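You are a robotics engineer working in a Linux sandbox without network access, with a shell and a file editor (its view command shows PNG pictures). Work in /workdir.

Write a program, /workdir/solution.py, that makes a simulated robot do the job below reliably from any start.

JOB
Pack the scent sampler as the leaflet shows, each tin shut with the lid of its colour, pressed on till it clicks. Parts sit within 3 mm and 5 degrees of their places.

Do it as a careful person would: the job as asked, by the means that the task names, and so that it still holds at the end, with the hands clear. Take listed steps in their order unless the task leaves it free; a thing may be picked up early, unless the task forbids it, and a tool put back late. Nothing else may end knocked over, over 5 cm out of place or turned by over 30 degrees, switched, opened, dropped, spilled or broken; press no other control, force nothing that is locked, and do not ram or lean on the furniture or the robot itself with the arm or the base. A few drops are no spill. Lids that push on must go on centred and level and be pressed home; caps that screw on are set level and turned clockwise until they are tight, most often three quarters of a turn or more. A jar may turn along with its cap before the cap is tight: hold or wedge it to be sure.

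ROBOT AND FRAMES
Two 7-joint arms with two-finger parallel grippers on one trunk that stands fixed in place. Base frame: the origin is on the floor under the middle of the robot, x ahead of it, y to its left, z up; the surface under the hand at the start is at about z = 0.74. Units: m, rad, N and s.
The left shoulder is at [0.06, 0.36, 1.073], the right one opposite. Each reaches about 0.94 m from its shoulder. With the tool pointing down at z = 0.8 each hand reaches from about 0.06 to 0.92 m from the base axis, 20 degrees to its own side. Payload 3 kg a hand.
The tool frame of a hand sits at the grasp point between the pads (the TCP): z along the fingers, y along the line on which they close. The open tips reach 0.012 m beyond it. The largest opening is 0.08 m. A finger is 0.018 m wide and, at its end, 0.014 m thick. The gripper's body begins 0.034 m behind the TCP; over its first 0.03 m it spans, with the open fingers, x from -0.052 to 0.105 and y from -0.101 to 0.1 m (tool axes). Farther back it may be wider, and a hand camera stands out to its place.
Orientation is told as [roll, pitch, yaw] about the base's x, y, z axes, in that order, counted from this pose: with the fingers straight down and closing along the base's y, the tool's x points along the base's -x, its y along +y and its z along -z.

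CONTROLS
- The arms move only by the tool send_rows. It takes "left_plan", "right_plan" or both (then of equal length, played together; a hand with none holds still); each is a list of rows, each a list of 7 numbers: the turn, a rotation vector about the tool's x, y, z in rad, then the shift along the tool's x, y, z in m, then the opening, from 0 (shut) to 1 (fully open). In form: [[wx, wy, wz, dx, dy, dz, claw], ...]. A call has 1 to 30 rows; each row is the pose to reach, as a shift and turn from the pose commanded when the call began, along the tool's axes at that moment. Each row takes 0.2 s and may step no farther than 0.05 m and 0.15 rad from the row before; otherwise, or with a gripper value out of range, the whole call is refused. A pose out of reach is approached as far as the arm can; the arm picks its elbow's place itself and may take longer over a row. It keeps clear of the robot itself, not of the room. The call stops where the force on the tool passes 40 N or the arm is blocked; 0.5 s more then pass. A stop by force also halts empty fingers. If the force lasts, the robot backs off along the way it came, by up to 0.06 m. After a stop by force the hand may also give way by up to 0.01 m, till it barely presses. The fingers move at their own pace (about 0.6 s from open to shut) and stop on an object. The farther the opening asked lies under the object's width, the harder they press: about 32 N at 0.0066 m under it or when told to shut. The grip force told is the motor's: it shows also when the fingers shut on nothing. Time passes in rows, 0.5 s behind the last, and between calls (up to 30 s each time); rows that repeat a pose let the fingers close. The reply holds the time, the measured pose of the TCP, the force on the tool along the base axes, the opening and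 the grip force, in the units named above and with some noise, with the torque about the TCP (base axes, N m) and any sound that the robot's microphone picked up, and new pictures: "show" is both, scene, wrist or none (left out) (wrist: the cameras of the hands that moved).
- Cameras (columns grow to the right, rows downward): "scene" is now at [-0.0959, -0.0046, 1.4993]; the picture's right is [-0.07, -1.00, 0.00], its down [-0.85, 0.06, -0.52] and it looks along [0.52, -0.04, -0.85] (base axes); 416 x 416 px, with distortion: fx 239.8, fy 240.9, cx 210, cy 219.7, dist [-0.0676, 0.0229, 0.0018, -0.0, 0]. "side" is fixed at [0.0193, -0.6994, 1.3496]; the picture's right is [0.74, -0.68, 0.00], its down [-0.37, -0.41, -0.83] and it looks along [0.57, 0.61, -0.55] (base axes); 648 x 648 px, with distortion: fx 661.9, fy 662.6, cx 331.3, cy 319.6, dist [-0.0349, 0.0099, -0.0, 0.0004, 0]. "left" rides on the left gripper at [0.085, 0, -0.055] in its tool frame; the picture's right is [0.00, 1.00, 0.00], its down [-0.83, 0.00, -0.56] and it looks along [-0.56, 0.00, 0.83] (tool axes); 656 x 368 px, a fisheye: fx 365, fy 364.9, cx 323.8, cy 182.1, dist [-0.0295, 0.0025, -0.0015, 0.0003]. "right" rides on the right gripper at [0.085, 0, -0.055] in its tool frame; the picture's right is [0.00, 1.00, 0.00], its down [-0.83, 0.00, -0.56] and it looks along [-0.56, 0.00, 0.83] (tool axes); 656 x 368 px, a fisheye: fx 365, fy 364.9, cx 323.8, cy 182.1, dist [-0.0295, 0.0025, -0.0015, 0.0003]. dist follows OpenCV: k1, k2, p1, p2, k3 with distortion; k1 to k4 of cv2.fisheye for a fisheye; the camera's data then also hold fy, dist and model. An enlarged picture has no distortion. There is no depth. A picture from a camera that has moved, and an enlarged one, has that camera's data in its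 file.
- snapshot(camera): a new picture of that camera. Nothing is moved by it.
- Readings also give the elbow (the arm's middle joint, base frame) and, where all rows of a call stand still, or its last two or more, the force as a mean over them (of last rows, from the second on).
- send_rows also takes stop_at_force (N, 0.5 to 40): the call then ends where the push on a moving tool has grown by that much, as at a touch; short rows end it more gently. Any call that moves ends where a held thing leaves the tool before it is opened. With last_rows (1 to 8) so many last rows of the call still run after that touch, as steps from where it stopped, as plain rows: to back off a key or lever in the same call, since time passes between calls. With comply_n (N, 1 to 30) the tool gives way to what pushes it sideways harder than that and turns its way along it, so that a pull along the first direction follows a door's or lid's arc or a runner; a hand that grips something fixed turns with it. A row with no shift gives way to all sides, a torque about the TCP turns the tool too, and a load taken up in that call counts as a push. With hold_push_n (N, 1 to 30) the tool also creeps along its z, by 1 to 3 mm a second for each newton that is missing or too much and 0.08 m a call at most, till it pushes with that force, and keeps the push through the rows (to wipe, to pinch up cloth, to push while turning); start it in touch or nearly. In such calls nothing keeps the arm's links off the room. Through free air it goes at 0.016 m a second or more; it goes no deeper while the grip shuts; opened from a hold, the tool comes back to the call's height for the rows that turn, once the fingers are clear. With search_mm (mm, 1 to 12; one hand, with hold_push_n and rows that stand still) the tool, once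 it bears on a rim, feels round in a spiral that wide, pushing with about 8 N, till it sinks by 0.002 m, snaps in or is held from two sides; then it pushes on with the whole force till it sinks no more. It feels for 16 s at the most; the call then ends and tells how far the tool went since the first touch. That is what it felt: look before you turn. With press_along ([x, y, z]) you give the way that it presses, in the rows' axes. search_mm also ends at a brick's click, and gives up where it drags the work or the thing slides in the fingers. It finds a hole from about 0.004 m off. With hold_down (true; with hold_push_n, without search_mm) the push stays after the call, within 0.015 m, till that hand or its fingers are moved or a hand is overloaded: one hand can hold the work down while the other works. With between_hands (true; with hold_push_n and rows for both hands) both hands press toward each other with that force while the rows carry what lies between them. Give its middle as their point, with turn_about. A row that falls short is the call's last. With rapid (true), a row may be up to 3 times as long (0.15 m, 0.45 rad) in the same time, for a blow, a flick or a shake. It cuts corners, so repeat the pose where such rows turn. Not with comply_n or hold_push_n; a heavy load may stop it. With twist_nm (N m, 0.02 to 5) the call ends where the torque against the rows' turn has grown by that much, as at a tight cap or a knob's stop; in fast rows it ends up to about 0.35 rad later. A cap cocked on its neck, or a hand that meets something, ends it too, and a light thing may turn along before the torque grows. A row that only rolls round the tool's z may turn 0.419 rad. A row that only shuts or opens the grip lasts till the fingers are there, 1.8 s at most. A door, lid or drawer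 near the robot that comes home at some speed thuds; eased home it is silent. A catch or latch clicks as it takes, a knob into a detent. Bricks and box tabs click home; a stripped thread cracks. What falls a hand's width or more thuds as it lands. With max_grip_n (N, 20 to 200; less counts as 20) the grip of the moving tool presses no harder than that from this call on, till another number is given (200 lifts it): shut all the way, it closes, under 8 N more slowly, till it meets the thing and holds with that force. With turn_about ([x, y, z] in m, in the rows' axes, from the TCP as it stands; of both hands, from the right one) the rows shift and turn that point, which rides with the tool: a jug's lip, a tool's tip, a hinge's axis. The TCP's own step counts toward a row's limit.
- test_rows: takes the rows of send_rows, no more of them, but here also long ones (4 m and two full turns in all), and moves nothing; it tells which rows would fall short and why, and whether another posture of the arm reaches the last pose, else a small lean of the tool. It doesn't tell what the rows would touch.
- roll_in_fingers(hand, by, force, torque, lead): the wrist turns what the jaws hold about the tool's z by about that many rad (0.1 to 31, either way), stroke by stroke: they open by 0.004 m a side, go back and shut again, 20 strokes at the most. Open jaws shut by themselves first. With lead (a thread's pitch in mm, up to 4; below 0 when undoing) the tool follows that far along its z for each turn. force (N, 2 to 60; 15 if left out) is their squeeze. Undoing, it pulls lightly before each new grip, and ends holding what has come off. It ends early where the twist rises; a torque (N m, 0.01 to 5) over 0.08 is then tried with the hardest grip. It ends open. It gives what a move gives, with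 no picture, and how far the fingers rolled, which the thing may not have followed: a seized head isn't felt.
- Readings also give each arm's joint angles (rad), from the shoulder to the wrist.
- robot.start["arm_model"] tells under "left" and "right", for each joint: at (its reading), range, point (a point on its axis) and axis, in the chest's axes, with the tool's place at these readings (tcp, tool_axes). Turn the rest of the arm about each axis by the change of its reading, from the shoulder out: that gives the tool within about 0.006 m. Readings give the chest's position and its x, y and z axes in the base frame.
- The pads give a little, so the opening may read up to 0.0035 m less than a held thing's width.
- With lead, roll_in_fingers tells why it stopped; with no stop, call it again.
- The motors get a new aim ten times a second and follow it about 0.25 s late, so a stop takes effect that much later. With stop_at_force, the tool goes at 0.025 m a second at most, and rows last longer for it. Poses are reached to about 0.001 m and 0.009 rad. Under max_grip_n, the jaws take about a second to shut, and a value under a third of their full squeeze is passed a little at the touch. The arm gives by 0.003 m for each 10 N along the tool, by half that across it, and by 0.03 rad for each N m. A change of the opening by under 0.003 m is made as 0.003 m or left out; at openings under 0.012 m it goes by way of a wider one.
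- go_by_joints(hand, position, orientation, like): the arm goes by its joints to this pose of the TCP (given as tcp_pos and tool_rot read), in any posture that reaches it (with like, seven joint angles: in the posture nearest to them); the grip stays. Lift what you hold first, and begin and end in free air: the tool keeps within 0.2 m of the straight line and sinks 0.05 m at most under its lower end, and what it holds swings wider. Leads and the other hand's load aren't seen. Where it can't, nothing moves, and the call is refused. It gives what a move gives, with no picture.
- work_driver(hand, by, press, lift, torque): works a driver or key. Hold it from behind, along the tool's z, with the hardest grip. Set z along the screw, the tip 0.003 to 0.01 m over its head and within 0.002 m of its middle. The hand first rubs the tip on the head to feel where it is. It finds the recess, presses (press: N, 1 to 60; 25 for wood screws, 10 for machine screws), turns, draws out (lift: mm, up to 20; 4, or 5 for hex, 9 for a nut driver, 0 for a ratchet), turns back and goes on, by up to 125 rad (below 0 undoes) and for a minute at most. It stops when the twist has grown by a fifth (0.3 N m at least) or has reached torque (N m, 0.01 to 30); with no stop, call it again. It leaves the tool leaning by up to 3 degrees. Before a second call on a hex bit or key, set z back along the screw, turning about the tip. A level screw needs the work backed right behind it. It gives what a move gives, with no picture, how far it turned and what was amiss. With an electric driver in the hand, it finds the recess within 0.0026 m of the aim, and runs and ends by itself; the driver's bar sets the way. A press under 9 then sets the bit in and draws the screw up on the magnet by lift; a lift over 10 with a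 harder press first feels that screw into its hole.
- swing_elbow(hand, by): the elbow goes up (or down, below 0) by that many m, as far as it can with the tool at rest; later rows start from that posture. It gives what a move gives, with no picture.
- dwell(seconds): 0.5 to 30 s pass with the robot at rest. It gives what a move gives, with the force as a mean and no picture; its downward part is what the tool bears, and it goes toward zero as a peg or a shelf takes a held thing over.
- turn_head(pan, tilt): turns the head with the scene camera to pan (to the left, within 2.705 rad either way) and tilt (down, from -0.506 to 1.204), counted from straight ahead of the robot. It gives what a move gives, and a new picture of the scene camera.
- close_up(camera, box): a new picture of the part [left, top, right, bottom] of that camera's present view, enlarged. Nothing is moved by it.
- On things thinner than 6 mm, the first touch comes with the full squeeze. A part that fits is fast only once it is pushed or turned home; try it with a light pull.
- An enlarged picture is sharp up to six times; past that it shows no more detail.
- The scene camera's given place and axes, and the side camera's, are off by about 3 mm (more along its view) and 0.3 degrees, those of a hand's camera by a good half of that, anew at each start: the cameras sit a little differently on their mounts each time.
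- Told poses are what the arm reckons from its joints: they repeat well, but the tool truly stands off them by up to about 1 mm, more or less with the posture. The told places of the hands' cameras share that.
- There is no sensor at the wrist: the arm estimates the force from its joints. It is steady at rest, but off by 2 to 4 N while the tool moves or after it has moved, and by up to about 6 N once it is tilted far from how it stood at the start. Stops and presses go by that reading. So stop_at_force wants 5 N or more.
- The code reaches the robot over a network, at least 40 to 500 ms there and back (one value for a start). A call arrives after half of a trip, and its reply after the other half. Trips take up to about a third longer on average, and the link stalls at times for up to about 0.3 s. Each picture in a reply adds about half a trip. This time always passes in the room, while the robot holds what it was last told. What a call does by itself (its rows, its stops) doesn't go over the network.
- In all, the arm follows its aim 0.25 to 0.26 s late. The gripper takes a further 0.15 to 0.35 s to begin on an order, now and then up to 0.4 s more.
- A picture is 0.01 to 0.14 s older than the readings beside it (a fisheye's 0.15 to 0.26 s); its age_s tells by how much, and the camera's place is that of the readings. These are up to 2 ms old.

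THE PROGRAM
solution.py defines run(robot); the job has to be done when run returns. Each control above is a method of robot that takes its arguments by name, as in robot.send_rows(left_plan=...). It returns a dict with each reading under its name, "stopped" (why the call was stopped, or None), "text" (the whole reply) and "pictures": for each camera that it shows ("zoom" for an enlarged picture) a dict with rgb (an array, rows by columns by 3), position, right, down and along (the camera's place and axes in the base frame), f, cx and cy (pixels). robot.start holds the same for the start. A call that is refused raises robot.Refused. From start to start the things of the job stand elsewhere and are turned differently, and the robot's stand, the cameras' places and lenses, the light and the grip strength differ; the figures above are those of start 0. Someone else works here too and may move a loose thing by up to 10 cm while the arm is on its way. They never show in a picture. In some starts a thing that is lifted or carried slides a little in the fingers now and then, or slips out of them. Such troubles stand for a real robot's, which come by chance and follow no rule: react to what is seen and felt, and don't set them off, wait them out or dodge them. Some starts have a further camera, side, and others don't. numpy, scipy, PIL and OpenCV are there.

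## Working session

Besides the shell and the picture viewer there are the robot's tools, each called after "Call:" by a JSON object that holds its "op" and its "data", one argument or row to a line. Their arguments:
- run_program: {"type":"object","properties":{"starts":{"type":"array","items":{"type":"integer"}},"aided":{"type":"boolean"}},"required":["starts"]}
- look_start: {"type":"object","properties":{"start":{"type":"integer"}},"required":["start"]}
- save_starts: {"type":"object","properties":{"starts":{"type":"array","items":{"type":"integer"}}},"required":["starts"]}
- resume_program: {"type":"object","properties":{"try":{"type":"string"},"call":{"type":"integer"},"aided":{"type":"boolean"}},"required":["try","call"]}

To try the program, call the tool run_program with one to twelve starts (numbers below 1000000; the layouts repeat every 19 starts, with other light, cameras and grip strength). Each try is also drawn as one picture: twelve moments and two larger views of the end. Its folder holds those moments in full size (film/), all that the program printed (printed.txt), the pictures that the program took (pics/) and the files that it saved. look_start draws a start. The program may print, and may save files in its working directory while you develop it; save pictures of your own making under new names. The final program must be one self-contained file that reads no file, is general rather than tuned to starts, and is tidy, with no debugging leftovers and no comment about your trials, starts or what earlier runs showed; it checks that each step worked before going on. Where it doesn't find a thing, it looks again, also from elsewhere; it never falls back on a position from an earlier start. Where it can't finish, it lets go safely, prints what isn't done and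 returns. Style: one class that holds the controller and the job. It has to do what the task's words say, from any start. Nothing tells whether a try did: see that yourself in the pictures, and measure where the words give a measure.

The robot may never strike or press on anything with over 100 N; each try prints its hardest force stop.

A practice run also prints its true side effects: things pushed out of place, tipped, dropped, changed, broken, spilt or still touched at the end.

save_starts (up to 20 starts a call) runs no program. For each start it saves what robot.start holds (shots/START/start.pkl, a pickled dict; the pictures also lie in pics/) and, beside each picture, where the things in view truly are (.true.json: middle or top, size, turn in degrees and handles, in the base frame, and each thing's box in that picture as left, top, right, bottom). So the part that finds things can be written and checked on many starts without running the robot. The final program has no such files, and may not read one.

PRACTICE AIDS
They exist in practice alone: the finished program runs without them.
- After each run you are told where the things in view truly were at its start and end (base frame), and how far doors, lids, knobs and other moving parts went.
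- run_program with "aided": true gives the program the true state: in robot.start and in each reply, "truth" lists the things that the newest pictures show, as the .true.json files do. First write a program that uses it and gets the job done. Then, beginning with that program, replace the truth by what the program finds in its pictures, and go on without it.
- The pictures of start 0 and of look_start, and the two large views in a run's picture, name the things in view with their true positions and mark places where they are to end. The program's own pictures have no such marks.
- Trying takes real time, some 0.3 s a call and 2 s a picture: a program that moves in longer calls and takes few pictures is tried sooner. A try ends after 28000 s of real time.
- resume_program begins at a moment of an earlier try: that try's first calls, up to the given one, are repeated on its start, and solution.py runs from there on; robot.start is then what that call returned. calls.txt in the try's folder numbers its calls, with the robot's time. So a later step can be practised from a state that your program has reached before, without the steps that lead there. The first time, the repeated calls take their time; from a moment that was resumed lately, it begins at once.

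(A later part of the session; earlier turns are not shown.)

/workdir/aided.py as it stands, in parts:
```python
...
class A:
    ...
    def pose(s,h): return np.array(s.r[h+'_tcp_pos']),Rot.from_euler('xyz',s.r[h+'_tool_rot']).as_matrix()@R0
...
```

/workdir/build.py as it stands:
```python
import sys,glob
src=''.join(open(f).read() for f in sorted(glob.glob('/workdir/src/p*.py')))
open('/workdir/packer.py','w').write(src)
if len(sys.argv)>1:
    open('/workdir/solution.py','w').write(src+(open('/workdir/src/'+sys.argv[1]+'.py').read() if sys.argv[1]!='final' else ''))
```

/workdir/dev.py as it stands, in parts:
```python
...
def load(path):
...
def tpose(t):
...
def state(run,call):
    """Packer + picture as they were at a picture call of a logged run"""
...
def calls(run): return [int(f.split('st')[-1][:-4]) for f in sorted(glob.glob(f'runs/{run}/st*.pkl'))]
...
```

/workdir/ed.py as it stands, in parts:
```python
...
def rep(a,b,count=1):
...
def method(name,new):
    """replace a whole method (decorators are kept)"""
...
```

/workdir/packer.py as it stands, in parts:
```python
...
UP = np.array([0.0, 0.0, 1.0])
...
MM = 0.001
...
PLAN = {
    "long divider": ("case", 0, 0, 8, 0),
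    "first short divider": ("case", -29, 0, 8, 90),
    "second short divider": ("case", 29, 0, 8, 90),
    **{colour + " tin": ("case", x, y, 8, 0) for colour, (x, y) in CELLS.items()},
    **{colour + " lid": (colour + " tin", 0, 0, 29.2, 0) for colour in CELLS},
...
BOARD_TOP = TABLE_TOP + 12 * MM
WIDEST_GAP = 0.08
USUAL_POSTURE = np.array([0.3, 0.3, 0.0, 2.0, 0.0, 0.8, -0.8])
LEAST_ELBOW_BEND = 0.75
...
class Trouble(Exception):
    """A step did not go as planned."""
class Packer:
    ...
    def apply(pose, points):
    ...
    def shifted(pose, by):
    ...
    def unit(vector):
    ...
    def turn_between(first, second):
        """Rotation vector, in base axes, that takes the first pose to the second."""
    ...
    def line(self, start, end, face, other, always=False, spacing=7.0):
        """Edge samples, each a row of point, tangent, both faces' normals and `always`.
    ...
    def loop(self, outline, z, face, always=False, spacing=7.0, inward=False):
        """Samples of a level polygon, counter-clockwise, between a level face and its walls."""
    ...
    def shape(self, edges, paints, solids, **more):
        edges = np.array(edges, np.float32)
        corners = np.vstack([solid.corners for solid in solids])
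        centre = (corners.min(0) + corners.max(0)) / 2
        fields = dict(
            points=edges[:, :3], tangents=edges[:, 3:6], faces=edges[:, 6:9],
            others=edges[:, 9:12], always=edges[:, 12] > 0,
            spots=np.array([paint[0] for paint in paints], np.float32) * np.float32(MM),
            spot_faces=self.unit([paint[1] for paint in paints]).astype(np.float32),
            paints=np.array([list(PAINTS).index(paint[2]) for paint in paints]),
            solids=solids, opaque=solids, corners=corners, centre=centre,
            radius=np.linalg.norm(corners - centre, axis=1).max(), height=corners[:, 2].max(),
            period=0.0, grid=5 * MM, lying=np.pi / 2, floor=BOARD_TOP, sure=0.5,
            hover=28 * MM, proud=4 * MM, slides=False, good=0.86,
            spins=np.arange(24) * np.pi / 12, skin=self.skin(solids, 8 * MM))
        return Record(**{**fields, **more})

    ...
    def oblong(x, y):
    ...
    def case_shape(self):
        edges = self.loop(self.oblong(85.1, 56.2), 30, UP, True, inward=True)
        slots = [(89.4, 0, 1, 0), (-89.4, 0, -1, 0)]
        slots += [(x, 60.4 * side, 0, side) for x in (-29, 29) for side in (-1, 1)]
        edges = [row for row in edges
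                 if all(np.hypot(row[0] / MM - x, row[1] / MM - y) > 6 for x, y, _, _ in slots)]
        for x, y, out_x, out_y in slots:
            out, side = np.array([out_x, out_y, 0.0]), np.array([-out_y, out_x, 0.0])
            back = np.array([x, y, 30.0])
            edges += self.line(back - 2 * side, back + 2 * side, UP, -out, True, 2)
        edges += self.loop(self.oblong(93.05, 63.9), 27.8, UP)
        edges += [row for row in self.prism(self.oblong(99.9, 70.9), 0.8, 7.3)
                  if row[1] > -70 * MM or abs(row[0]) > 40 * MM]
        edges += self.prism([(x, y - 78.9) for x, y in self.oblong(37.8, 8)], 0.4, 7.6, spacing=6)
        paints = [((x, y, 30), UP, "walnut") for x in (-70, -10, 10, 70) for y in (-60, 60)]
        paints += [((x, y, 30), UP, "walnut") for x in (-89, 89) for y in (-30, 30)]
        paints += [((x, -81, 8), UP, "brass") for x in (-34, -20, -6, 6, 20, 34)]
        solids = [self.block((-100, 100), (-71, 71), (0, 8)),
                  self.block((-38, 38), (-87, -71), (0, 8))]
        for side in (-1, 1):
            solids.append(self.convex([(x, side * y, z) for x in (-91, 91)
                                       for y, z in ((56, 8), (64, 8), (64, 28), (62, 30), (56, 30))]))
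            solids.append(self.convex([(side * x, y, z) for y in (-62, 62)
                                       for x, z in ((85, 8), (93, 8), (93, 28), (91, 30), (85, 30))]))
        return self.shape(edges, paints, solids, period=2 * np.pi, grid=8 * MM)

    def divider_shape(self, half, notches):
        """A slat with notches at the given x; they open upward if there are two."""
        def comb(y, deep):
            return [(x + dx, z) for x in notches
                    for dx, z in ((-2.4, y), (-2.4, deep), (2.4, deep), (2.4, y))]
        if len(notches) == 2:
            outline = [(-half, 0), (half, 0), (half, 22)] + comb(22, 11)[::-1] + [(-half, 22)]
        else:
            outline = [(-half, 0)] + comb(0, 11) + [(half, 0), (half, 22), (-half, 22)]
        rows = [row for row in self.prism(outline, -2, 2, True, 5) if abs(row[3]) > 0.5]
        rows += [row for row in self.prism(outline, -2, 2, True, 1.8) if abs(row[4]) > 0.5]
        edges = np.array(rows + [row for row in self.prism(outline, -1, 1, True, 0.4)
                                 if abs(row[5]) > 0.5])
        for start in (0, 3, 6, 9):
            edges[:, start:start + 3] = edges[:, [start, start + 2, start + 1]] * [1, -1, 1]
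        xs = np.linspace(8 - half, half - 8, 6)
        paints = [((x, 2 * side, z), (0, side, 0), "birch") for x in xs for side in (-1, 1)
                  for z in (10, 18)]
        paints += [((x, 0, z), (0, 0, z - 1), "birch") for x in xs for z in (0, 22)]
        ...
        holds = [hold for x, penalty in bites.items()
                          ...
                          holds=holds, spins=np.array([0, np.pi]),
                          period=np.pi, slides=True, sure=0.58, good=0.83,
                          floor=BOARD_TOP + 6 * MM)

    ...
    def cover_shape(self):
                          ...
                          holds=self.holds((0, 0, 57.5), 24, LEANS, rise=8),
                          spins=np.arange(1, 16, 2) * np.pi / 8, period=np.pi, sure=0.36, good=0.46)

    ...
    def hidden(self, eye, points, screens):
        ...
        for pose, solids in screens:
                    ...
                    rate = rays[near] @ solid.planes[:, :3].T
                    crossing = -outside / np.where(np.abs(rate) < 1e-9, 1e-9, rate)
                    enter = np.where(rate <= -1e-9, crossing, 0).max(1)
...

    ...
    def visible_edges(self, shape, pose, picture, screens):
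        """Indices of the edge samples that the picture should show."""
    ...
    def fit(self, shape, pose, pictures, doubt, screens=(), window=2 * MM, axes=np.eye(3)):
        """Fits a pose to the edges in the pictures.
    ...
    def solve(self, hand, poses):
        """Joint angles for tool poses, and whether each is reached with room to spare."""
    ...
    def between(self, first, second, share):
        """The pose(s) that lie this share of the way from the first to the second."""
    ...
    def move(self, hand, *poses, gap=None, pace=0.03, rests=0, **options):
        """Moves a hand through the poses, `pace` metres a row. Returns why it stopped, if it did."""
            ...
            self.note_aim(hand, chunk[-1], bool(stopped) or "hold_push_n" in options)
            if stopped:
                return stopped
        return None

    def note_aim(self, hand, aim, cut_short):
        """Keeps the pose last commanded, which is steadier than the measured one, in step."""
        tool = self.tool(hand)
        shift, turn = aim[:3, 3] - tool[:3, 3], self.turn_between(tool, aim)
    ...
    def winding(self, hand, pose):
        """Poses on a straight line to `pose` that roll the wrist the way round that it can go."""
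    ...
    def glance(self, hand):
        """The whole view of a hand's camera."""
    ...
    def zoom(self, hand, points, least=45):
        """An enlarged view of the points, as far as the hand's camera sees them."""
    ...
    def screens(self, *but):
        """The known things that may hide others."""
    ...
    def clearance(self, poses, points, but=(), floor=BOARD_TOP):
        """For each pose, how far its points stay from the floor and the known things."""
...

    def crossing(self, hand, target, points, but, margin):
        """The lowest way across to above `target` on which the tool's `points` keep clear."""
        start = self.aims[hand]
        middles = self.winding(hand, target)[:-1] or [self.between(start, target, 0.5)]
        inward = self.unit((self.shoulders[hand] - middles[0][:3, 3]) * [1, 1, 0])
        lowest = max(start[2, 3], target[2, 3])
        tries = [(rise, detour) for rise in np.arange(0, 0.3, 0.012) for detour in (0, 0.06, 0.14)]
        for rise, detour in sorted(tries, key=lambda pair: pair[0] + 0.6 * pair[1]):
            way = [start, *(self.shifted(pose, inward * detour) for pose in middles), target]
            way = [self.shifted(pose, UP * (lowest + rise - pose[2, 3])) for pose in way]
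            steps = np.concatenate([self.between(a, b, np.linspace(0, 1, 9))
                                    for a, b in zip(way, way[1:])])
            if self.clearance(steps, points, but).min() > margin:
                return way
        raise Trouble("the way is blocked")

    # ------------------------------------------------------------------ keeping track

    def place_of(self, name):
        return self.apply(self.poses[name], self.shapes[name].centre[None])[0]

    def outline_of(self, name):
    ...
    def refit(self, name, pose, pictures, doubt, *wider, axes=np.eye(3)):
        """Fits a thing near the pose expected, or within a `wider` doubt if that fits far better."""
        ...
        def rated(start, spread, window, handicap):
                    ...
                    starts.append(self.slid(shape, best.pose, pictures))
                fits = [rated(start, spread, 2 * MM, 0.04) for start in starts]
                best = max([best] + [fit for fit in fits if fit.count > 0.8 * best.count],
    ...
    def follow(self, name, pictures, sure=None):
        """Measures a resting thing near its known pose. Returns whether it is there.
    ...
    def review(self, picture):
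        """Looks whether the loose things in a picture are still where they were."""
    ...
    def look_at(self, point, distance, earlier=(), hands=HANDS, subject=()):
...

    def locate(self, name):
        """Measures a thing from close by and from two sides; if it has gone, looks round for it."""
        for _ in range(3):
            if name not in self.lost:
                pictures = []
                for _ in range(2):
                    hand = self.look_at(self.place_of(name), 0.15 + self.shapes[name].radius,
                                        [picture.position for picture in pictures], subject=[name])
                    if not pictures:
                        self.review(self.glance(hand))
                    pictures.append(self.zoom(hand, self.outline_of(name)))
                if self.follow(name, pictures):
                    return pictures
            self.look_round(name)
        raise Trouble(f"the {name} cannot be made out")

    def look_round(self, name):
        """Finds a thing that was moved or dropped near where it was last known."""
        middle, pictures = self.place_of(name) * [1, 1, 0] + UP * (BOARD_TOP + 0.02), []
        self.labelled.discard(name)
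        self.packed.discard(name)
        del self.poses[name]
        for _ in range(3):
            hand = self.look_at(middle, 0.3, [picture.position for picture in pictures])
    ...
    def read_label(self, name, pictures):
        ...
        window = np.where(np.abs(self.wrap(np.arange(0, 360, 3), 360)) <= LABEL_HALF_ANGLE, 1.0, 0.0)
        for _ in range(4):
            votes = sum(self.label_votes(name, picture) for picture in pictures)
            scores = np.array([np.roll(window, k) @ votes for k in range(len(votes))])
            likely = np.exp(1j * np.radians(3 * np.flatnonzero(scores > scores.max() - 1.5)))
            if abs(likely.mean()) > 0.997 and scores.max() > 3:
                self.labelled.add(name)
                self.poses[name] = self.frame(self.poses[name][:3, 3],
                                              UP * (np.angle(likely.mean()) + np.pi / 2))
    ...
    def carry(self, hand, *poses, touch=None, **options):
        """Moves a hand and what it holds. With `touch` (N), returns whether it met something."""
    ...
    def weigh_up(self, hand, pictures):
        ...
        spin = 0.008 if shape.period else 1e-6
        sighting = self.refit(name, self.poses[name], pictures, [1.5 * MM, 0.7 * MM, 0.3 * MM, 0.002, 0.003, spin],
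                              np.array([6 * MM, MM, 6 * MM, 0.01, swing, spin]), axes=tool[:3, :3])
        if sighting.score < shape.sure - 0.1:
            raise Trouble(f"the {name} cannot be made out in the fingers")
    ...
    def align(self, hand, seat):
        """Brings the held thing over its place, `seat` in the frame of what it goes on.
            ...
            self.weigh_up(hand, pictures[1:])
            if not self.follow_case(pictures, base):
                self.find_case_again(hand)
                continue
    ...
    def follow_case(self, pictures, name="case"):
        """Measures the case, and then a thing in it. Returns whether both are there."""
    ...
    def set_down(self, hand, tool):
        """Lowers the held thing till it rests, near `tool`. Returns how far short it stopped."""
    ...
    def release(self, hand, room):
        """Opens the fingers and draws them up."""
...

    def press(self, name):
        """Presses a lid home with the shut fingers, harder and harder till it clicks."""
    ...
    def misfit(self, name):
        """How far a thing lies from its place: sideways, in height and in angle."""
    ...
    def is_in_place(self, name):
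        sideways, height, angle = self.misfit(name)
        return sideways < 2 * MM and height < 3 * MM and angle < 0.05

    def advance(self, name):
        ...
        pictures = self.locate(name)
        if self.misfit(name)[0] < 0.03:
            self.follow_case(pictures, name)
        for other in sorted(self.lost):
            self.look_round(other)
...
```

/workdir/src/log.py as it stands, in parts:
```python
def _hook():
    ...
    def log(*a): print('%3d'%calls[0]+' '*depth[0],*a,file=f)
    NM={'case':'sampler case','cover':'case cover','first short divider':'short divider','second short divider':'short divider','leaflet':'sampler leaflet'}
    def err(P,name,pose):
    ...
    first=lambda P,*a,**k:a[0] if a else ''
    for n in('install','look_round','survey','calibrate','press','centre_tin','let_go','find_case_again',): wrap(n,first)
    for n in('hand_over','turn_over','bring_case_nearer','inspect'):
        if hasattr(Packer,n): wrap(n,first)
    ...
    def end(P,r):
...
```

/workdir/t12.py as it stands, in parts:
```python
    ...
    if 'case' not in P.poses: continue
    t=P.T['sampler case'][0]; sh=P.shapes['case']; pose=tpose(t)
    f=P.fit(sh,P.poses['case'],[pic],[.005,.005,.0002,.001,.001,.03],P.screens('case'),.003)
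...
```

```bash
cd /workdir && grep -A 200 "install snuffer" runs/016_start22/log.txt | grep -v "route\|grip" | cut -c1-150 | sed 's/refit //' | head -48; grep -B1 -A0 "is_in_place" runs/016_start22/log.txt | grep -v "^--" | cut -c1-140 | sed 's/refit //' | head -50
```

```text
428 install snuffer bell
435  snuffer bell e0.82 p0.79 n96 [616.6 175.  773.2] y0.8 t0.0 |err [-0.4  0.   1.2] y124 t0
438  snuffer bell e0.83 p0.87 n47 [618.1 174.  771.9] y0.8 t0.0 |err [ 1.1 -1.  -0.1] y124 t0
444  snuffer bell e0.85 p0.82 n33 [564.6  -5.4 850.9] y-8.7 t4.2 |err [-0.4 -0.4  0.9] y124 t0
444  case e0.69 p0.79 n159 [602.3 -12.3 767.3] y80.4 t0.0 |err [ 0.3 -0.3  0.3] y-1 t0
447  snuffer bell e0.82 p0.85 n33 [566.   -6.8 850.8] y-9.7 t0.2 |err [-0.  -0.8 -0.2] y124 t4
447  case e0.69 p0.80 n164 [602.5 -12.5 767. ] y80.4 t0.0 |err [ 0.5 -0.5  0. ] y-1 t0
449  set_down short by 1.2 off [ 0.  -0.5] turn [ 0.   0.2 -0.1]
457  snuffer bell e0.74 p0.50 n75 [563.9  -5.2 781.2] y-9.7 t0.0 |err [-1.1 -0.2  1.2] y124 t0
457  case e0.76 p0.72 n12 [601.9 -12.4 767.1] y80.7 t0.0 |err [-0.1 -0.4  0.1] y-0 t0
457  snuffer bell e0.75 p0.50 n74 [563.8  -5.1 781.3] y-9.7 t0.0 |err [-1.2 -0.1  1.3] y124 t0
457  is_in_place False [2. 0. 0.]
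460  snuffer bell e0.79 p0.71 n38 [564.2  -6.2 780. ] y-9.7 t0.0 |err [-0.8 -1.2  0. ] y124 t0
466  snuffer bell e0.86 p0.87 n32 [564.8  -5.6 850.9] y-9.5 t4.2 |err [-0.2 -0.6  0.9] y124 t0
466  case e0.73 p0.80 n169 [602.3 -12.6 767.2] y80.4 t0.0 |err [ 0.3 -0.6  0.2] y-1 t0
469  snuffer bell e0.83 p0.90 n33 [565.9  -6.  850.4] y-9.5 t0.1 |err [-0.1  0.   0.4] y125 t4
469  case e0.73 p0.76 n173 [602.2 -12.3 767. ] y80.5 t0.0 |err [ 0.2 -0.3 -0. ] y-1 t0
471  set_down short by 1.5 off [0.8 0.1] turn [0.1 0.  0. ]
479  snuffer bell e0.75 p0.52 n74 [565.1  -4.3 781.2] y-9.5 t0.0 |err [-0.9  0.7  1.2] y125 t0
479  case e0.76 p0.71 n12 [601.9 -12.2 767.2] y80.7 t0.0 |err [-0.1 -0.2  0.2] y-0 t0
479  snuffer bell e0.73 p0.52 n76 [565.1  -4.3 781.3] y-9.5 t0.0 |err [-0.9  0.7  1.3] y125 t0
479  is_in_place True [2. 0. 0.]
479 install cover
488  cover e0.64 p0.99 n434 [ 613.  -266.6  787.5] y90.5 t0.0 |err [ 1.  -0.6  0.5] y0 t0
490  cover e0.84 p0.99 n128 [ 611.8 -266.4  788. ] y90.5 t0.0 |err [-0.2 -0.4  1. ] y1 t0
497  cover e0.72 p0.97 n108 [593.2 -11.7 864.2] y80.6 t0.1 |err [-0.8  0.3  1.2] y1 t0
497  case e0.73 p0.51 n263 [602.3 -12.4 766.7] y80.5 t0.0 |err [ 0.3 -0.4 -0.3] y-1 t0
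499  set_down short by 0.1 off [-0.3  0.8] turn [-0.1 -0.2 -0.1]
507  cover e0.66 p0.65 n358 [595.5  -9.3 794.6] y80.2 t0.0 |err [ 0.5  0.7 -0.4] y0 t0
507  case e0.56 p0.71 n313 [602.5 -12.7 767.6] y80.6 t0.0 |err [ 0.5 -0.7  0.6] y-0 t0
507  cover e0.67 p0.65 n358 [595.5  -9.3 794.6] y80.2 t0.0 |err [ 0.5  0.7 -0.4] y0 t0
507  is_in_place False [2.3 0.  7.1]
510  cover e0.82 p0.70 n131 [594.5 -10.1 795.8] y80.3 t0.0 |err [-0.5 -0.1  0.8] y0 t0
516  cover e0.71 p0.98 n109 [593.9 -12.1 867.3] y80.5 t0.2 |err [-0.1 -0.1  0.3] y1 t0
516  case e0.73 p0.52 n260 [602.6 -12.3 766.5] y80.5 t0.0 |err [ 0.6 -0.3 -0.5] y0 t0
518  set_down short by -0.3 off [0.1 0.9] turn [-0.2 -0.1  0.1]
526  cover e0.70 p0.63 n358 [595.7  -9.8 794.6] y80.3 t0.1 |err [ 0.7  0.2 -0.4] y0 t0
526  case e0.55 p0.72 n313 [602.4 -13.1 767.7] y80.6 t0.0 |err [ 0.4 -1.1  0.7] y1 t0
526  cover e0.69 p0.63 n358 [595.7  -9.7 794.6] y80.4 t0.0 |err [ 0.7  0.3 -0.4] y0 t0
526  is_in_place False [2.4 0.  3.5]
529  cover e0.81 p0.73 n132 [594.7 -10.4 795.9] y80.4 t0.0 |err [-0.3 -0.4  0.9] y0 t0
535  cover e0.73 p0.98 n110 [595.  -12.4 865.9] y80.6 t0.2 |err [ 0.  -0.4  0.9] y1 t0
535  case e0.72 p0.65 n263 [602.7 -12.3 766.6] y80.5 t0.0 |err [ 0.7 -0.3 -0.4] y0 t0
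537  set_down short by 0.4 off [-0.9  0.8] turn [-0.1 -0.1 -0.2]
545  cover e0.66 p0.65 n358 [595.1  -9.5 794.5] y80.1 t0.0 |err [ 1.1  0.5 -0.5] y0 t0
545  case e0.55 p0.71 n313 [602.6 -12.8 767.6] y80.6 t0.0 |err [ 0.6 -0.8  0.6] y1 t0
545  cover e0.66 p0.64 n358 [595.1  -9.4 794.4] y80.1 t0.0 |err [ 1.1  0.6 -0.6] y0 t0
545  is_in_place False [2.2 0.  8.4]
 42  long divider e0.85 p0.92 n300 [593.2 -10.  774.1] y80.5 t0.5 |err [-0.8  1.   3.1] y-0 t0
 42  is_in_place False [1.4 3.1 8.6]
 62  long divider e0.84 p0.92 n300 [593.5 -10.4 774.2] y80.4 t0.5 |err [-1.5  0.6  3.2] y-1 t0
 62  is_in_place False [1.1 3.2 9.2]
 82  long divider e0.81 p0.89 n294 [593.9  -9.8 772.7] y80.4 t0.0 |err [-1.1  1.2  1.7] y-1 t0
 82  is_in_place True [1.7 0.  3.9]
109  first short divider e0.91 p0.81 n164 [588.6 -38.7 772.1] y170.3 t0.0 |err [-0.4  0.3  1.1] y0 t0
109  is_in_place True [0.4 0.  0.7]
136  second short divider e0.85 p0.86 n156 [599.4  17.9 773. ] y170.7 t0.0 |err [ 0.4 -0.1  2. ] y-0 t0
136  is_in_place True [ 1.   0.  14.7]
163  purple tin e0.83 p0.88 n141 [555.2 -61.8 778.8] y80.3 t0.0 |err [-0.8  0.2  0.8] y-3 t0
163  is_in_place True [1.3 0.  0. ]
190  orange tin e0.76 p0.82 n146 [574.   49.9 779.2] y80.7 t0.0 |err [-0.  -0.1  1.2] y-0 t0
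190  is_in_place True [1.8 0.  0. ]
219  green tin e0.85 p0.88 n141 [632.8  41.9 778.9] y80.8 t0.0 |err [-0.2 -0.1  0.9] y-0 t0
219  is_in_place True [0.5 0.  0. ]
247  pink tin e0.82 p0.88 n141 [612.3 -72.1 779. ] y80.4 t0.0 |err [-0.7 -0.1  1. ] y-1 t0
247  is_in_place True [1.1 0.  0. ]
274  purple lid e0.74 p0.93 n132 [555.6 -61.6 795.5] y-9.5 t0.0 |err [-0.4  0.4 -0.5] y89 t0
274  is_in_place True [1. 0. 0.]
286  purple lid e0.77 p0.94 n132 [555.1 -61.5 794.8] y-9.4 t0.0 |err [-0.9  0.5  0.8] y89 t0
286  is_in_place True [1.5 0.  0. ]
312  orange lid e0.76 p0.93 n132 [575.   50.2 795.5] y6.3 t0.0 |err [-0.   0.2 -0.5] y88 t0
312  is_in_place True [1. 0. 0.]
324  orange lid e0.84 p0.90 n132 [574.5  50.1 795.2] y6.3 t0.0 |err [0.5 0.1 1.2] y88 t0
324  is_in_place True [1. 0. 0.]
351  green lid e0.77 p0.57 n132 [633.1  42.3 795.4] y-9.4 t0.0 |err [ 0.1  0.3 -0.6] y46 t0
351  is_in_place True [0.2 0.  0. ]
363  green lid e0.81 p0.58 n132 [632.2  42.1 794.8] y-9.3 t0.0 |err [0.2 0.1 0.8] y46 t0
363  is_in_place True [0.4 0.  0. ]
390  pink lid e0.80 p0.82 n132 [611.9 -71.7 795.8] y4.6 t0.0 |err [-1.1  0.3 -0.2] y90 t0
390  is_in_place True [1.4 0.  0. ]
402  pink lid e0.81 p0.93 n132 [611.7 -71.5 795.2] y4.5 t0.0 |err [-0.3  0.5  1.2] y90 t0
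402  is_in_place True [1.8 0.  0. ]
428  match pot e0.85 p0.53 n88 [621.3 -15.3 781.2] y-9.6 t0.0 |err [-0.7  0.7  1.2] y90 t0
428  is_in_place True [1.5 0.  0. ]
457  snuffer bell e0.75 p0.50 n74 [563.8  -5.1 781.3] y-9.7 t0.0 |err [-1.2 -0.1  1.3] y124 t0
457  is_in_place False [2. 0. 0.]
479  snuffer bell e0.73 p0.52 n76 [565.1  -4.3 781.3] y-9.5 t0.0 |err [-0.9  0.7  1.3] y125 t0
479  is_in_place True [2. 0. 0.]
507  cover e0.67 p0.65 n358 [595.5  -9.3 794.6] y80.2 t0.0 |err [ 0.5  0.7 -0.4] y0 t0
507  is_in_place False [2.3 0.  7.1]
526  cover e0.69 p0.63 n358 [595.7  -9.7 794.6] y80.4 t0.0 |err [ 0.7  0.3 -0.4] y0 t0
526  is_in_place False [2.4 0.  3.5]
545  cover e0.66 p0.64 n358 [595.1  -9.4 794.4] y80.1 t0.0 |err [ 1.1  0.6 -0.6] y0 t0
545  is_in_place False [2.2 0.  8.4]
564  cover e0.62 p0.77 n381 [596.2 -10.  794.9] y80.2 t0.0 |err [ 1.2  0.  -0.1] y0 t0
564  is_in_place True [1.4 0.  6.6]
```

```bash
cd /workdir && cat > e4.py <<'EOF'
from ed import *
rep('''        edges += self.loop(self.oblong(93.05, 63.9), 27.8, UP)
''','''            if out_y:
                for wall in (-side, side):
                    foot = back - 4.2 * out + SLOT * wall
                    edges += self.line(foot - 20 * UP, foot - 5 * UP, -out, -out, True, 3.5)
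        corners = np.array([self.oblong(CX, CY), self.oblong(93.05, 63.9)])
        for k, wall in enumerate(([0, -1, 0], [1, 0, 0], [0, 1, 0], [-1, 0, 0])):
            bevel = self.unit(UP + wall)
            for ends, z, face in zip(corners[:, [k, (k + 1) % 4]], (30, 27.8), (UP, wall)):
                edges += self.line((*ends[0], z), (*ends[1], z), face, bevel)
''')
rep('WIDEST_GAP = 0.08','WIDEST_GAP = 0.08\nSLOT,CX,CY=2.4,91,62')
method('crossing','''    def crossing(self, hand, target, points, but, margin):
        """The lowest way across to above `target` on which the tool's `points` keep clear."""
        start, clear = self.aims[hand], []
        middles = self.winding(hand, target)[:-1] or [self.between(start, target, 0.5)]
        inward = self.unit((self.shoulders[hand] - middles[0][:3, 3]) * [1, 1, 0])
        lowest = min(start[2, 3], target[2, 3])
        tries = [(rise, detour) for rise in np.arange(0, 0.4, 0.012) for detour in (0, 0.06, 0.14)]
        for rise, detour in sorted(tries, key=lambda pair: pair[0] + 0.6 * pair[1]):
            way = [start, *(self.shifted(pose, inward * detour) for pose in middles), target]
            way = np.array([self.shifted(pose, UP * max(0, lowest + rise - pose[2, 3])) for pose in way])
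            steps = np.concatenate([self.between(a, b, np.linspace(0, 1, 14))
                                    for a, b in zip(way, way[1:])])
            if len(clear) < 8 and self.clearance(steps, points, but).min() > margin:
                clear.append(list(way))
                if self.solve(hand, way[1:-1])[1].all():
                    return clear[-1]
        if not clear:
            raise Trouble("the way is blocked")
        return clear[0]
''')
rep('''            if stopped:
                return stopped
        return None
''','''            if stopped:
                return stopped
            if (np.linalg.norm((chunk[-1] - self.aims[hand])[:3, 3]) > 0.015 and "hold_push_n" not in options
                    or np.linalg.norm(self.turn_between(chunk[-1], self.aims[hand])) > 0.1):
                raise Trouble(f"the {hand} arm fell short")
        return None
''')
EOF
python e4.py && python build.py && cat > t15.py <<'EOF'
from dev import *
import packer,sys
D=[]
for run in('016_start20','016_start21','016_start22','016_start25','014_start26'):
    cs=[c for c in calls(run) if 14<c<140]; k=0
    for c in cs:
        s=pickle.load(open(f'runs/{run}/st%03d.pkl'%c,'rb'))
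        if 'zoom' not in s['pic']: continue
        P,pic=state(run,c); sh=P.shapes['case']
        if len(P.visible_edges(sh,P.poses['case'],pic,P.screens('case')))>100 and k<5:
            k+=1; pic.paints=pic.paints.astype(np.float16); del pic.rgb; D.append((P.poses['case'],pic,P.screens('case')))
print(len(D))
def ev():
    sh=P.case_shape(); return np.mean([P.fit(sh,p,[pic],[.002,.002,.002,.005,.005,.02],scr).edges for p,pic,scr in D])
for k,vs in(('SLOT',(2,2.3,2.6,2.9)),('CX',(89.5,90,90.5,91,91.5)),('CY',(60.5,61,61.5,62,62.5))):
    r=[]
    for v in vs: setattr(packer,k,v); r.append(ev())
    print(k,dict(zip(vs,np.round(r,3)))); setattr(packer,k,vs[int(np.argmax(r))])
EOF
python t15.py
```

```text
25
SLOT {2: np.float32(0.723), 2.3: np.float32(0.738), 2.6: np.float32(0.746), 2.9: np.float32(0.745)}
CX {89.5: np.float32(0.726), 90: np.float32(0.736), 90.5: np.float32(0.744), 91: np.float32(0.746), 91.5: np.float32(0.74)}
CY {60.5: np.float32(0.739), 61: np.float32(0.746), 61.5: np.float32(0.746), 62: np.float32(0.746), 62.5: np.float32(0.74)}
```

```bash
cd /workdir && cat > e5.py <<'EOF'
from ed import *
rep('\nSLOT,CX,CY=2.4,91,62','')
rep('SLOT * wall','2.7 * wall'); rep('self.oblong(CX, CY)','self.oblong(90.9, 61.8)')
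rep("slides=False, good=0.86,","slides=False, good=0.76, play=2 * MM,")
rep("sure=0.58, good=0.83,\n                          ","sure=0.58, good=0.7, play=3 * MM,\n                          ")
rep("sure=0.36, good=0.46)","sure=0.36, good=0.46,\n                          play=3 * MM)")
rep("period=2 * np.pi, grid=8 * MM)","period=2 * np.pi, grid=8 * MM, good=1.0)")
rep("fits = [rated(start, spread, 2 * MM, 0.04) for start in starts]","fits = [rated(start, spread, 2 * MM, 0.06 * (name in PLAN)) for start in starts]")
rep("return sideways < 2 * MM and","return sideways < self.shapes[name].play and")
method('follow_case','''    def follow_case(self, pictures):
        """Measures the case in pictures from one place. Returns whether it is there."""
        return self.follow("case", pictures, 0.4)

    def register(self, picture):
        """Corrects the camera's place in a picture by where the case shows in it."""
        known = self.poses["case"]
        sighting = self.refit("case", known, [picture], [2 * MM, 2 * MM, MM, 0.002, 0.002, 0.004])
        if sighting.score > 0.4 and sighting.count > 60:
            change = known @ np.linalg.inv(sighting.pose)
            picture.position = self.apply(change, picture.position[None])[0]
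            picture.axes = change[:3, :3] @ picture.axes
''')
rep('''            if not self.follow_case(pictures, base):
''','''            if not (self.follow_case(pictures) and (base == "case" or self.follow(base, pictures))):
''')
method('locate','''    def locate(self, name):
        """Measures a thing from close by and from two sides; if it has gone, looks round for it.

        What is near its place is measured against the case.
        """
        for _ in range(3):
            if name not in self.lost:
                pictures, inside = [], name in PLAN and self.misfit(name)[0] < 0.03
                for _ in range(2):
                    hand = self.look_at(self.place_of(name), 0.15 + self.shapes[name].radius,
                                        [picture.position for picture in pictures], subject=[name])
                    if not pictures:
                        self.review(self.glance(hand))
                    pictures.append(self.zoom(hand, self.outline_of(name), 150 if inside else 45))
                    if inside and len(pictures) == 1:
                        self.follow_case(pictures)
                    if inside:
                        self.register(pictures[-1])
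                if self.follow(name, pictures):
                    return pictures
            self.look_round(name)
        raise Trouble(f"the {name} cannot be made out")
''')
rep('''        if self.misfit(name)[0] < 0.03:
            self.follow_case(pictures, name)
''','')
rep('''        sighting = self.refit(name, self.poses[name], pictures, [1.5 * MM, 0.7 * MM, 0.3 * MM, 0.002, 0.003, spin],
                              np.array([6 * MM, MM, 6 * MM, 0.01, swing, spin]), axes=tool[:3, :3])
''','''        doubts = np.array([[1.5 * MM, 0.7 * MM, 0.3 * MM, 0.002, 0.003, spin],
                           [6 * MM, MM, 6 * MM, 0.01, swing, spin]])
        if shape.slides:
            doubts[1, 2:] = doubts[0, 2:]
        sighting = self.refit(name, self.poses[name], pictures, *doubts, axes=tool[:3, :3])
''')
rep('''        for _ in range(4):
            tool = self.align(hand, seat)
            if self.set_down(hand, tool) < self.shapes[name].proud:
                self.release(hand, move.drop_room)
                return
            self.carry(hand, self.shifted(self.aims[hand], UP * 0.03), pace=0.01)
''','''        for trial in (0, 0, 1, -1):
            tool = self.shifted(self.align(hand, seat), trial * MM * end[:3, 0] * self.shapes[name].slides)
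            if self.set_down(hand, tool) < self.shapes[name].proud:
                self.release(hand, move.drop_room)
                return
            self.carry(hand, self.shifted(tool, UP * 0.045), pace=0.01)
            if self.shapes[name].slides:
                self.level_slat(hand, tool)
''')
rep('''    def press(self, name):''','''    def level_slat(self, hand, tool):
        """Sets a divider right in the fingers by standing it on the case's rim beside its slots."""
        side = self.unit((self.poses["case"] - self.poses[self.held])[:3, 3] @ tool[:3, 1] * tool[:3, 1]
                         + 0.005 * tool[:3, 1])
        rim = self.shifted(tool, 0.012 * side + 0.022 * UP)
        self.carry(hand, self.shifted(rim, UP * 0.023), pace=0.01)
        self.carry(hand, self.shifted(rim, -MM * UP), touch=5, pace=3 * MM)
        self.move(hand, gap=0.012)
        self.move(hand, rim, pace=3 * MM)
        self.move(hand, gap=0.0)
        self.carry(hand, self.shifted(rim, UP * 0.012), pace=0.008)

    def press(self, name):''')
EOF
python e5.py && python build.py && cat > t16.py <<'EOF'
"""re-do the two-view measurement of things in the case, with registration"""
from dev import *
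import sys
np.set_printoptions(precision=1,suppress=True,linewidth=200)
NM={'case':'sampler case','cover':'case cover','first short divider':'short divider','second short divider':'short divider'}
for a in sys.argv[1:]:
    run,rest=a.split(':')
    for it in rest.split(','):
        c,n=int(it[:-3]),it[-3:]; cs=calls(run); k=cs.index(c)
        P,p2=state(run,c); _,p1=state(run,cs[k-1]); n=[x for x in P.shapes if x[:2]+x.split()[-1][0]==n][0]
        last=[]; old=P.refit
        def rf(*a,**k): r=old(*a,**k); last.append(r); return r
        P.refit=rf; P.follow_case([p1]); P.register(p1); q=p2.position.copy(); P.register(p2); ok=P.follow(n,[p1,p2])
        t=min(P.T[NM.get(n,n)],key=lambda t:np.linalg.norm(P.place_of(n)-t['centre'])); tr=(np.linalg.inv(tpose(P.T['sampler case'][0]))@tpose(t))[:3,3]
        print(c,n,ok,['%.2f/%d'%(r.score,r.count) for r in last],'reg',(p2.position-q)*1000,'err',((np.linalg.inv(P.poses['case'])@last[-1].pose)[:3,3]-tr)*1000,np.array(P.misfit(n))*1000)
EOF
python t16.py 016_start20:43lod,87lod,121lod 016_start21:47lod,75fid,100fid 016_start22:42lod,62lod,109fid,136sed,163put,190ort,286pul,428map,457snb,507coc,526coc; python t12.py 016_start20 95 112
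```

```text
43 long divider True ['0.77/215', '0.77/215', '0.65/124', '0.89/286'] reg [ 1.2 -1.2 -0.5] err [0.1 0.  0.2] [0.1 0.  3.8]
87 long divider True ['0.74/226', '0.74/226', '0.72/133', '0.82/356'] reg [ 1.4 -1.  -0.3] err [1.4 1.1 2.3] [  8.6  13.3 100.5]
121 long divider True ['0.77/219', '0.77/219', '0.65/129', '0.88/285'] reg [ 1.1 -1.  -0.4] err [-0.9  0.1  0.3] [0.8 0.  1.4]
47 long divider True ['0.73/204', '0.73/204', '0.73/121', '0.87/286'] reg [ 1.8 -1.7  0.3] err [ 0.8  0.1 -0.3] [0.2 0.  3. ]
75 first short divider True ['0.71/63', '0.71/63', '0.64/38', '0.75/169'] reg [0. 0. 0.] err [1.3 2.5 7. ] [ 2.   7.  19.2]
100 first short divider True ['0.71/64', '0.70/64', '0.62/40', '0.74/172'] reg [0. 0. 0.] err [1.7 0.8 6.4] [ 1.9  6.4 21.2]
42 long divider True ['0.76/157', '0.76/157', '0.76/234', '0.88/291'] reg [ 0.8 -1.6  0.1] err [ 0.2 -0.2 -0.2] [0.8 0.  1.7]
62 long divider True ['0.75/158', '0.75/158', '0.75/234', '0.88/291'] reg [ 0.8 -1.6  0. ] err [-0.3  0.6 -0.4] [0.4 0.  0.9]
109 first short divider True ['0.71/41', '0.77/42', '0.68/147', '0.94/100'] reg [ 0.7 -2.5  0.4] err [ 1.3 -0.7 -0.6] [1.6 0.  1.1]
136 second short divider True ['0.74/71', '0.76/74', '0.70/47', '0.81/156'] reg [0. 0. 0.] err [ 0.4 -0.4  2.1] [0.9 0.  3.6]
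163 purple tin True ['0.72/20', '0.72/20', '0.83/27', '0.82/142'] reg [0. 0. 0.] err [-0.8  0.2  0.8] [1. 0. 0.]
190 orange tin True ['0.78/24', '0.78/24', '0.68/22', '0.75/146'] reg [0. 0. 0.] err [-0.2  0.4  1.2] [1.6 0.  0. ]
286 purple lid True ['0.70/16', '0.72/15', '0.81/27', '0.78/132'] reg [0. 0. 0.] err [-0.1  0.4  0.8] [0. 0. 0.]
428 match pot True ['0.78/18', '0.76/19', '0.72/16', '0.85/88'] reg [0. 0. 0.] err [1.1 1.3 1.2] [2. 0. 0.]
457 snuffer bell True ['0.60/5', '0.60/5', '0.65/7', '0.75/76'] reg [0. 0. 0.] err [-0.6  0.9  1.2] [1.7 0.  0. ]
507 cover True ['0.70/158', '0.70/158', '0.60/152', '0.75/358'] reg [0.  1.2 1.2] err [ 0.2 -0.5 -0.7] [1.7 0.  4.1]
526 cover True ['0.69/158', '0.68/158', '0.63/152', '0.75/358'] reg [0.1 1.4 1.3] err [ 0.3 -0.9 -0.7] [1.9 0.  1.4]
95 r F [466.1 -85.2 909.1] n 176 e0.65 [-0.1  0.6] -179.27 | e0.67 [ 0.2  0.4 -0. ] [ 0.2 -0.4  0.2] [0.57, -0.077]
96 r Z [466.  -85.2 909.1] n 178 e0.75 [0.2 0.9] -179.21 | e0.79 [ 0.5  0.6 -0.2] [ 0.4 -0.3  0.2] [0.57, -0.077]
98 r F [453.1 -86.1 894.5] n 180 e0.66 [0.2 0.3] -179.18 | e0.65 [0.2 0.3 0.2] [-0.   0.2 -0.2] [0.57, -0.077]
99 r Z [453.1 -86.2 894.5] n 180 e0.71 [0.6 0.5] -179.27 | e0.72 [0.6 0.5 0.3] [-0.1  0.2 -0.2] [0.57, -0.077]
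104 r F [454.3 -86.3 896.3] n 177 e0.67 [-0.1  0.6] -179.18 | e0.68 [-0.2  0.5  0.2] [0.1 0.  0.1] [0.57, -0.077]
105 r Z [454.3 -86.3 896.2] n 179 e0.73 [0.2 0.7] -179.08 | e0.73 [0.2 0.8 0.4] [-0.1  0.3 -0.4] [0.57, -0.077]
110 r F [453.  -88.  895.9] n 179 e0.69 [-0.4  0.1] -179.12 | e0.67 [-0.3  0.1  0.1] [-0.   0.2 -0.2] [0.57, -0.077]
111 r Z [453.  -88.1 895.9] n 180 e0.72 [0.2 0.3] -179.02 | e0.73 [0.1 0.3 0.4] [-0.1  0.2 -0.3] [0.57, -0.077]
```

```bash
cd /workdir && python - <<'EOF'
from ed import *
rep("sure=0.58, good=0.7,","sure=0.58, good=0.64,")
EOF
sed -i "s/'press','centre_tin'/'press','centre_tin','level_slat'/" src/log.py
cat > sm.py <<'EOF'
"""sm.py run... : compact summary of logs; final errors from truth"""
import sys,re,glob
for pat in sys.argv[1:]:
  for run in sorted(glob.glob('runs/'+pat)):
    out=[]
    for l in open(run+'/log.txt'):
        w=l.split(); c,k=w[0],w[1]
        if k=='install' : out.append('| %s %s'%(c,w[2][:2]+w[-1][0]))
        elif k=='set_down': out.append('%.0f'%float(w[4]))
        elif k=='is_in_place' and w[2]=='False': out.append('NOT'+re.sub(r'\s+',' ',' '.join(w[3:])))
        elif k=='route' and 'final=False' in l: out.append('stage')
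        elif k in('look_round','centre_tin','level_slat','find_case_again','hand_over','turn_over','let_go') or k=='survey' and c!='2': out.append('%s@%s'%(k,c))
        elif k=='!!': out.append('!!%s %s'%(c,' '.join(w[3:])[8:70]))
        elif k=='call' and 'heard' in l: out.append(re.findall(r"heard: ([^']*)",l)[0])
        elif k=='work': out.append(' '.join(w[1:]))
    print(run[5:],' '.join(out))
EOF
python build.py log
```

```text
(no output)
```

Call:
{"op": "run_program", "data": {
  "starts": [21,25,23,24],
  "aided": true
}}

```text
start 21: the program ran to its end; ended at 1103 s after 500 calls; force stops 0; side effects: none; picture: runs/017_start21/film.png
truly, at the start (base frame, m): sampler case middle [0.665, -0.092, 0.767], turned -90.0 degrees; long divider middle [0.593, -0.362, 0.769], turned -90.0 degrees; short divider middle [0.513, -0.362, 0.769], turned -90.0 degrees; short divider middle [0.553, -0.362, 0.769], turned -90.0 degrees; pink tin middle [0.792, 0.184, 0.77], turned -45.0 degrees; green tin middle [0.668, 0.145, 0.77], turned 16.0 degrees; orange tin middle [0.713, 0.273, 0.77], turned 140.0 degrees; purple tin middle [0.81, 0.271, 0.766], turned -117.0 degrees; match pot middle [0.614, 0.072, 0.772], turned 167.0 degrees; snuffer bell middle [0.704, 0.066, 0.772], turned -57.0 degrees; case cover middle [0.708, -0.372, 0.787], turned -90.0 degrees; pink lid middle [0.533, 0.088, 0.757], turned -90.0 degrees; green lid middle [0.501, 0.262, 0.757], turned -2.0 degrees; orange lid middle [0.501, 0.005, 0.757], turned 24.0 degrees; purple lid middle [0.533, 0.173, 0.757], turned -90.0 degrees; sampler board middle [0.633, -0.092, 0.746], turned -90.0 degrees
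truly, at the end (base frame, m): sampler case middle [0.665, -0.092, 0.767], turned -90.0 degrees; long divider middle [0.674, -0.092, 0.771], turned -90.0 degrees; short divider middle [0.673, -0.063, 0.771], turned 0.0 degrees; short divider middle [0.674, -0.121, 0.771], turned 0.0 degrees; pink tin middle [0.643, -0.034, 0.778], turned -91.0 degrees; green tin middle [0.644, -0.149, 0.778], turned -92.0 degrees; orange tin middle [0.701, -0.149, 0.778], turned -88.0 degrees; purple tin middle [0.702, -0.034, 0.778], turned -89.0 degrees; match pot middle [0.644, -0.092, 0.78], turned 166.0 degrees; snuffer bell middle [0.702, -0.093, 0.78], turned -59.0 degrees; case cover middle [0.674, -0.091, 0.795], turned -90.0 degrees; pink lid middle [0.643, -0.034, 0.794], turned -90.0 degrees; green lid middle [0.644, -0.149, 0.794], turned -3.0 degrees; orange lid middle [0.701, -0.149, 0.794], turned 25.0 degrees; purple lid middle [0.702, -0.034, 0.794], turned -92.0 degrees; divider stand middle [0.549, -0.362, 0.758], turned -90.0 degrees
Trying again: the fingers met something beside the long divider

start 25: the program ran to its end; ended at 373 s after 173 calls; force stops 0; side effects: none; picture: runs/017_start25/film.png
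truly, at the start (base frame, m): sampler case middle [0.746, -0.177, 0.767], turned -89.0 degrees; long divider middle [0.643, -0.462, 0.769], turned -90.0 degrees; short divider middle [0.563, -0.462, 0.769], turned -90.0 degrees; short divider middle [0.603, -0.462, 0.769], turned -90.0 degrees; pink tin middle [0.688, 0.153, 0.77], turned -90.0 degrees; green tin middle [0.688, 0.068, 0.77], turned -90.0 degrees; orange tin middle [0.816, 0.153, 0.77], turned -44.0 degrees; purple tin middle [0.807, 0.05, 0.77], turned 8.0 degrees; match pot middle [0.688, -0.022, 0.772], turned -90.0 degrees; snuffer bell middle [0.778, -0.022, 0.772], turned -90.0 degrees; case cover middle [0.758, -0.472, 0.787], turned -90.0 degrees; pink lid middle [0.583, -0.012, 0.757], turned -90.0 degrees; green lid middle [0.583, 0.158, 0.757], turned -90.0 degrees; orange lid middle [0.541, -0.093, 0.757], turned -4.0 degrees; purple lid middle [0.607, 0.069, 0.757], turned -26.0 degrees; sampler board middle [0.683, -0.192, 0.746], turned -90.0 degrees
truly, at the end (base frame, m): sampler case middle [0.746, -0.177, 0.767], turned -90.0 degrees; long divider middle [0.754, -0.176, 0.771], turned -90.0 degrees; short divider middle [0.559, -0.461, 0.769], turned -90.0 degrees; short divider middle [0.598, -0.462, 0.769], turned -90.0 degrees; pink tin middle [0.688, 0.153, 0.77], turned -90.0 degrees; green tin middle [0.688, 0.068, 0.77], turned -90.0 degrees; orange tin middle [0.816, 0.153, 0.77], turned -44.0 degrees; purple tin middle [0.807, 0.05, 0.77], turned 8.0 degrees; match pot middle [0.688, -0.022, 0.772], turned -90.0 degrees; snuffer bell middle [0.778, -0.022, 0.772], turned -90.0 degrees; case cover middle [0.758, -0.472, 0.787], turned -90.0 degrees; pink lid middle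 [0.583, -0.012, 0.757], turned -90.0 degrees; green lid middle [0.583, 0.158, 0.757], turned -90.0 degrees; orange lid middle [0.541, -0.093, 0.757], turned -4.0 degrees; purple lid middle [0.607, 0.069, 0.757], turned -26.0 degrees; divider stand middle [0.599, -0.461, 0.758], turned -90.0 degrees
Trying again: the long divider slipped out
Trying again: no hand can get at the first short divider or its place
Trying again: no hand can get at the first short divider or its place
Trying again: no hand can get at the first short divider or its place
Trying again: no hand can get at the first short divider or its place
Trying again: no hand can get at the first short divider or its place
Trying again: no hand can get at the first short divider or its place
Trying again: no hand can get at the first short divider or its place
Trying again: no hand can get at the first short divider or its place
Trying again: no hand can get at the first short divider or its place
Trying again: no hand can get at the first short divider or its place
Trying again: no hand can get at the first short divider or its place
Trying again: no hand can get at the first short divider or its place
Trying again: no hand can get at the first short divider or its place
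Trying again: no hand can get at the first short divider or its place
Stopped: the first short divider could not be put in its place. Not done: first short divider, second short divider, purple tin, orange tin, green tin, pink tin, purple lid, orange lid, green lid, pink lid, match pot, snuffer bell, cover

start 23: the program ran to its end; ended at 976 s after 468 calls; force stops 0; side effects: none; picture: runs/017_start23/film.png
truly, at the start (base frame, m): sampler case middle [0.679, -0.072, 0.767], turned -2.0 degrees; long divider middle [0.643, -0.312, 0.769], turned -90.0 degrees; short divider middle [0.563, -0.312, 0.769], turned -90.0 degrees; short divider middle [0.603, -0.312, 0.769], turned -90.0 degrees; pink tin middle [0.861, 0.254, 0.766], turned -26.0 degrees; green tin middle [0.673, 0.22, 0.77], turned -171.0 degrees; orange tin middle [0.778, 0.303, 0.77], turned -90.0 degrees; purple tin middle [0.778, 0.218, 0.77], turned -90.0 degrees; match pot middle [0.677, 0.072, 0.772], turned -19.0 degrees; snuffer bell middle [0.76, 0.094, 0.772], turned -80.0 degrees; case cover middle [0.758, -0.322, 0.787], turned -90.0 degrees; pink lid middle [0.583, 0.138, 0.757], turned -90.0 degrees; green lid middle [0.583, 0.308, 0.757], turned -90.0 degrees; orange lid middle [0.583, 0.053, 0.757], turned -90.0 degrees; purple lid middle [0.583, 0.223, 0.757], turned -90.0 degrees; divider stand middle [0.603, -0.312, 0.758], turned -90.0 degrees
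truly, at the end (base frame, m): sampler case middle [0.679, -0.072, 0.767], turned -2.0 degrees; long divider middle [0.679, -0.063, 0.771], turned -1.0 degrees; short divider middle [0.708, -0.064, 0.771], turned -92.0 degrees; short divider middle [0.65, -0.063, 0.771], turned -92.0 degrees; pink tin middle [0.62, -0.091, 0.778], turned -2.0 degrees; green tin middle [0.737, -0.095, 0.778], turned -1.0 degrees; orange tin middle [0.738, -0.037, 0.778], turned 1.0 degrees; purple tin middle [0.622, -0.034, 0.778], turned -1.0 degrees; match pot middle [0.678, -0.094, 0.78], turned -18.0 degrees; snuffer bell middle [0.679, -0.034, 0.78], turned -83.0 degrees; case cover middle [0.68, -0.063, 0.795], turned -2.0 degrees; pink lid middle [0.62, -0.091, 0.794], turned -93.0 degrees; green lid middle [0.737, -0.095, 0.794], turned -123.0 degrees; orange lid middle [0.738, -0.037, 0.794], turned -90.0 degrees; purple lid middle [0.622, -0.034, 0.794], turned -93.0 degrees; divider stand middle [0.606, -0.312, 0.758], turned -90.0 degrees
Trying again: the pink lid is no longer there

start 24: the program ran to its end; ended at 400 s after 163 calls; force stops 0; side effects: none; picture: runs/017_start24/film.png
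truly, at the start (base frame, m): sampler case middle [0.565, -0.092, 0.767], turned -90.0 degrees; long divider middle [0.493, -0.362, 0.769], turned -90.0 degrees; short divider middle [0.413, -0.362, 0.769], turned -90.0 degrees; short divider middle [0.453, -0.362, 0.769], turned -90.0 degrees; pink tin middle [0.714, 0.269, 0.765], turned -106.0 degrees; green tin middle [0.547, 0.152, 0.77], turned -76.0 degrees; orange tin middle [0.628, 0.253, 0.77], turned -90.0 degrees; purple tin middle [0.67, 0.054, 0.77], turned 136.0 degrees; match pot middle [0.543, 0.243, 0.772], turned -26.0 degrees; snuffer bell middle [0.584, 0.081, 0.772], turned -169.0 degrees; case cover middle [0.608, -0.372, 0.787], turned -90.0 degrees; pink lid middle [0.433, 0.088, 0.757], turned -90.0 degrees; green lid middle [0.398, 0.25, 0.757], turned 123.0 degrees; orange lid middle [0.433, 0.003, 0.757], turned -90.0 degrees; purple lid middle [0.433, 0.173, 0.757], turned -90.0 degrees; sampler board middle [0.533, -0.092, 0.746], turned -90.0 degrees
truly, at the end (base frame, m): sampler case middle [0.565, -0.091, 0.767], turned -90.0 degrees; long divider middle [0.571, -0.085, 0.773], turned 90.0 degrees; short divider middle [0.415, -0.362, 0.769], turned -90.0 degrees; short divider middle [0.456, -0.362, 0.769], turned -90.0 degrees; pink tin middle [0.714, 0.269, 0.765], turned -106.0 degrees; green tin middle [0.547, 0.152, 0.77], turned -76.0 degrees; orange tin middle [0.628, 0.253, 0.77], turned -90.0 degrees; purple tin middle [0.67, 0.054, 0.77], turned 136.0 degrees; match pot middle [0.543, 0.243, 0.772], turned -26.0 degrees; snuffer bell middle [0.584, 0.081, 0.772], turned -169.0 degrees; case cover middle [0.608, -0.372, 0.787], turned -90.0 degrees; pink lid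 middle [0.433, 0.088, 0.757], turned -90.0 degrees; green lid middle [0.398, 0.25, 0.757], turned 123.0 degrees; orange lid middle [0.433, 0.003, 0.757], turned -90.0 degrees; purple lid middle [0.433, 0.173, 0.757], turned -90.0 degrees; divider stand middle [0.455, -0.362, 0.758], turned -90.0 degrees
Trying again: the long divider slipped out
Trying again: no hand can get at the long divider or its place
Trying again: no hand can get at the long divider or its place
Trying again: no hand can get at the long divider or its place
Trying again: no hand can get at the long divider or its place
Trying again: no hand can get at the long divider or its place
Trying again: no hand can get at the long divider or its place
Trying again: no hand can get at the long divider or its place
Trying again: no hand can get at the long divider or its place
Trying again: no hand can get at the long divider or its place
Trying again: no hand can get at the long divider or its place
Trying again: no hand can get at the long divider or its place
Trying again: no hand can get at the long divider or its place
Trying again: no hand can get at the long divider or its place
Stopped: the long divider could not be put in its place. Not done: long divider, first short divider, second short divider, purple tin, orange tin, green tin, pink tin, purple lid, orange lid, green lid, pink lid, match pot, snuffer bell, cover
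```

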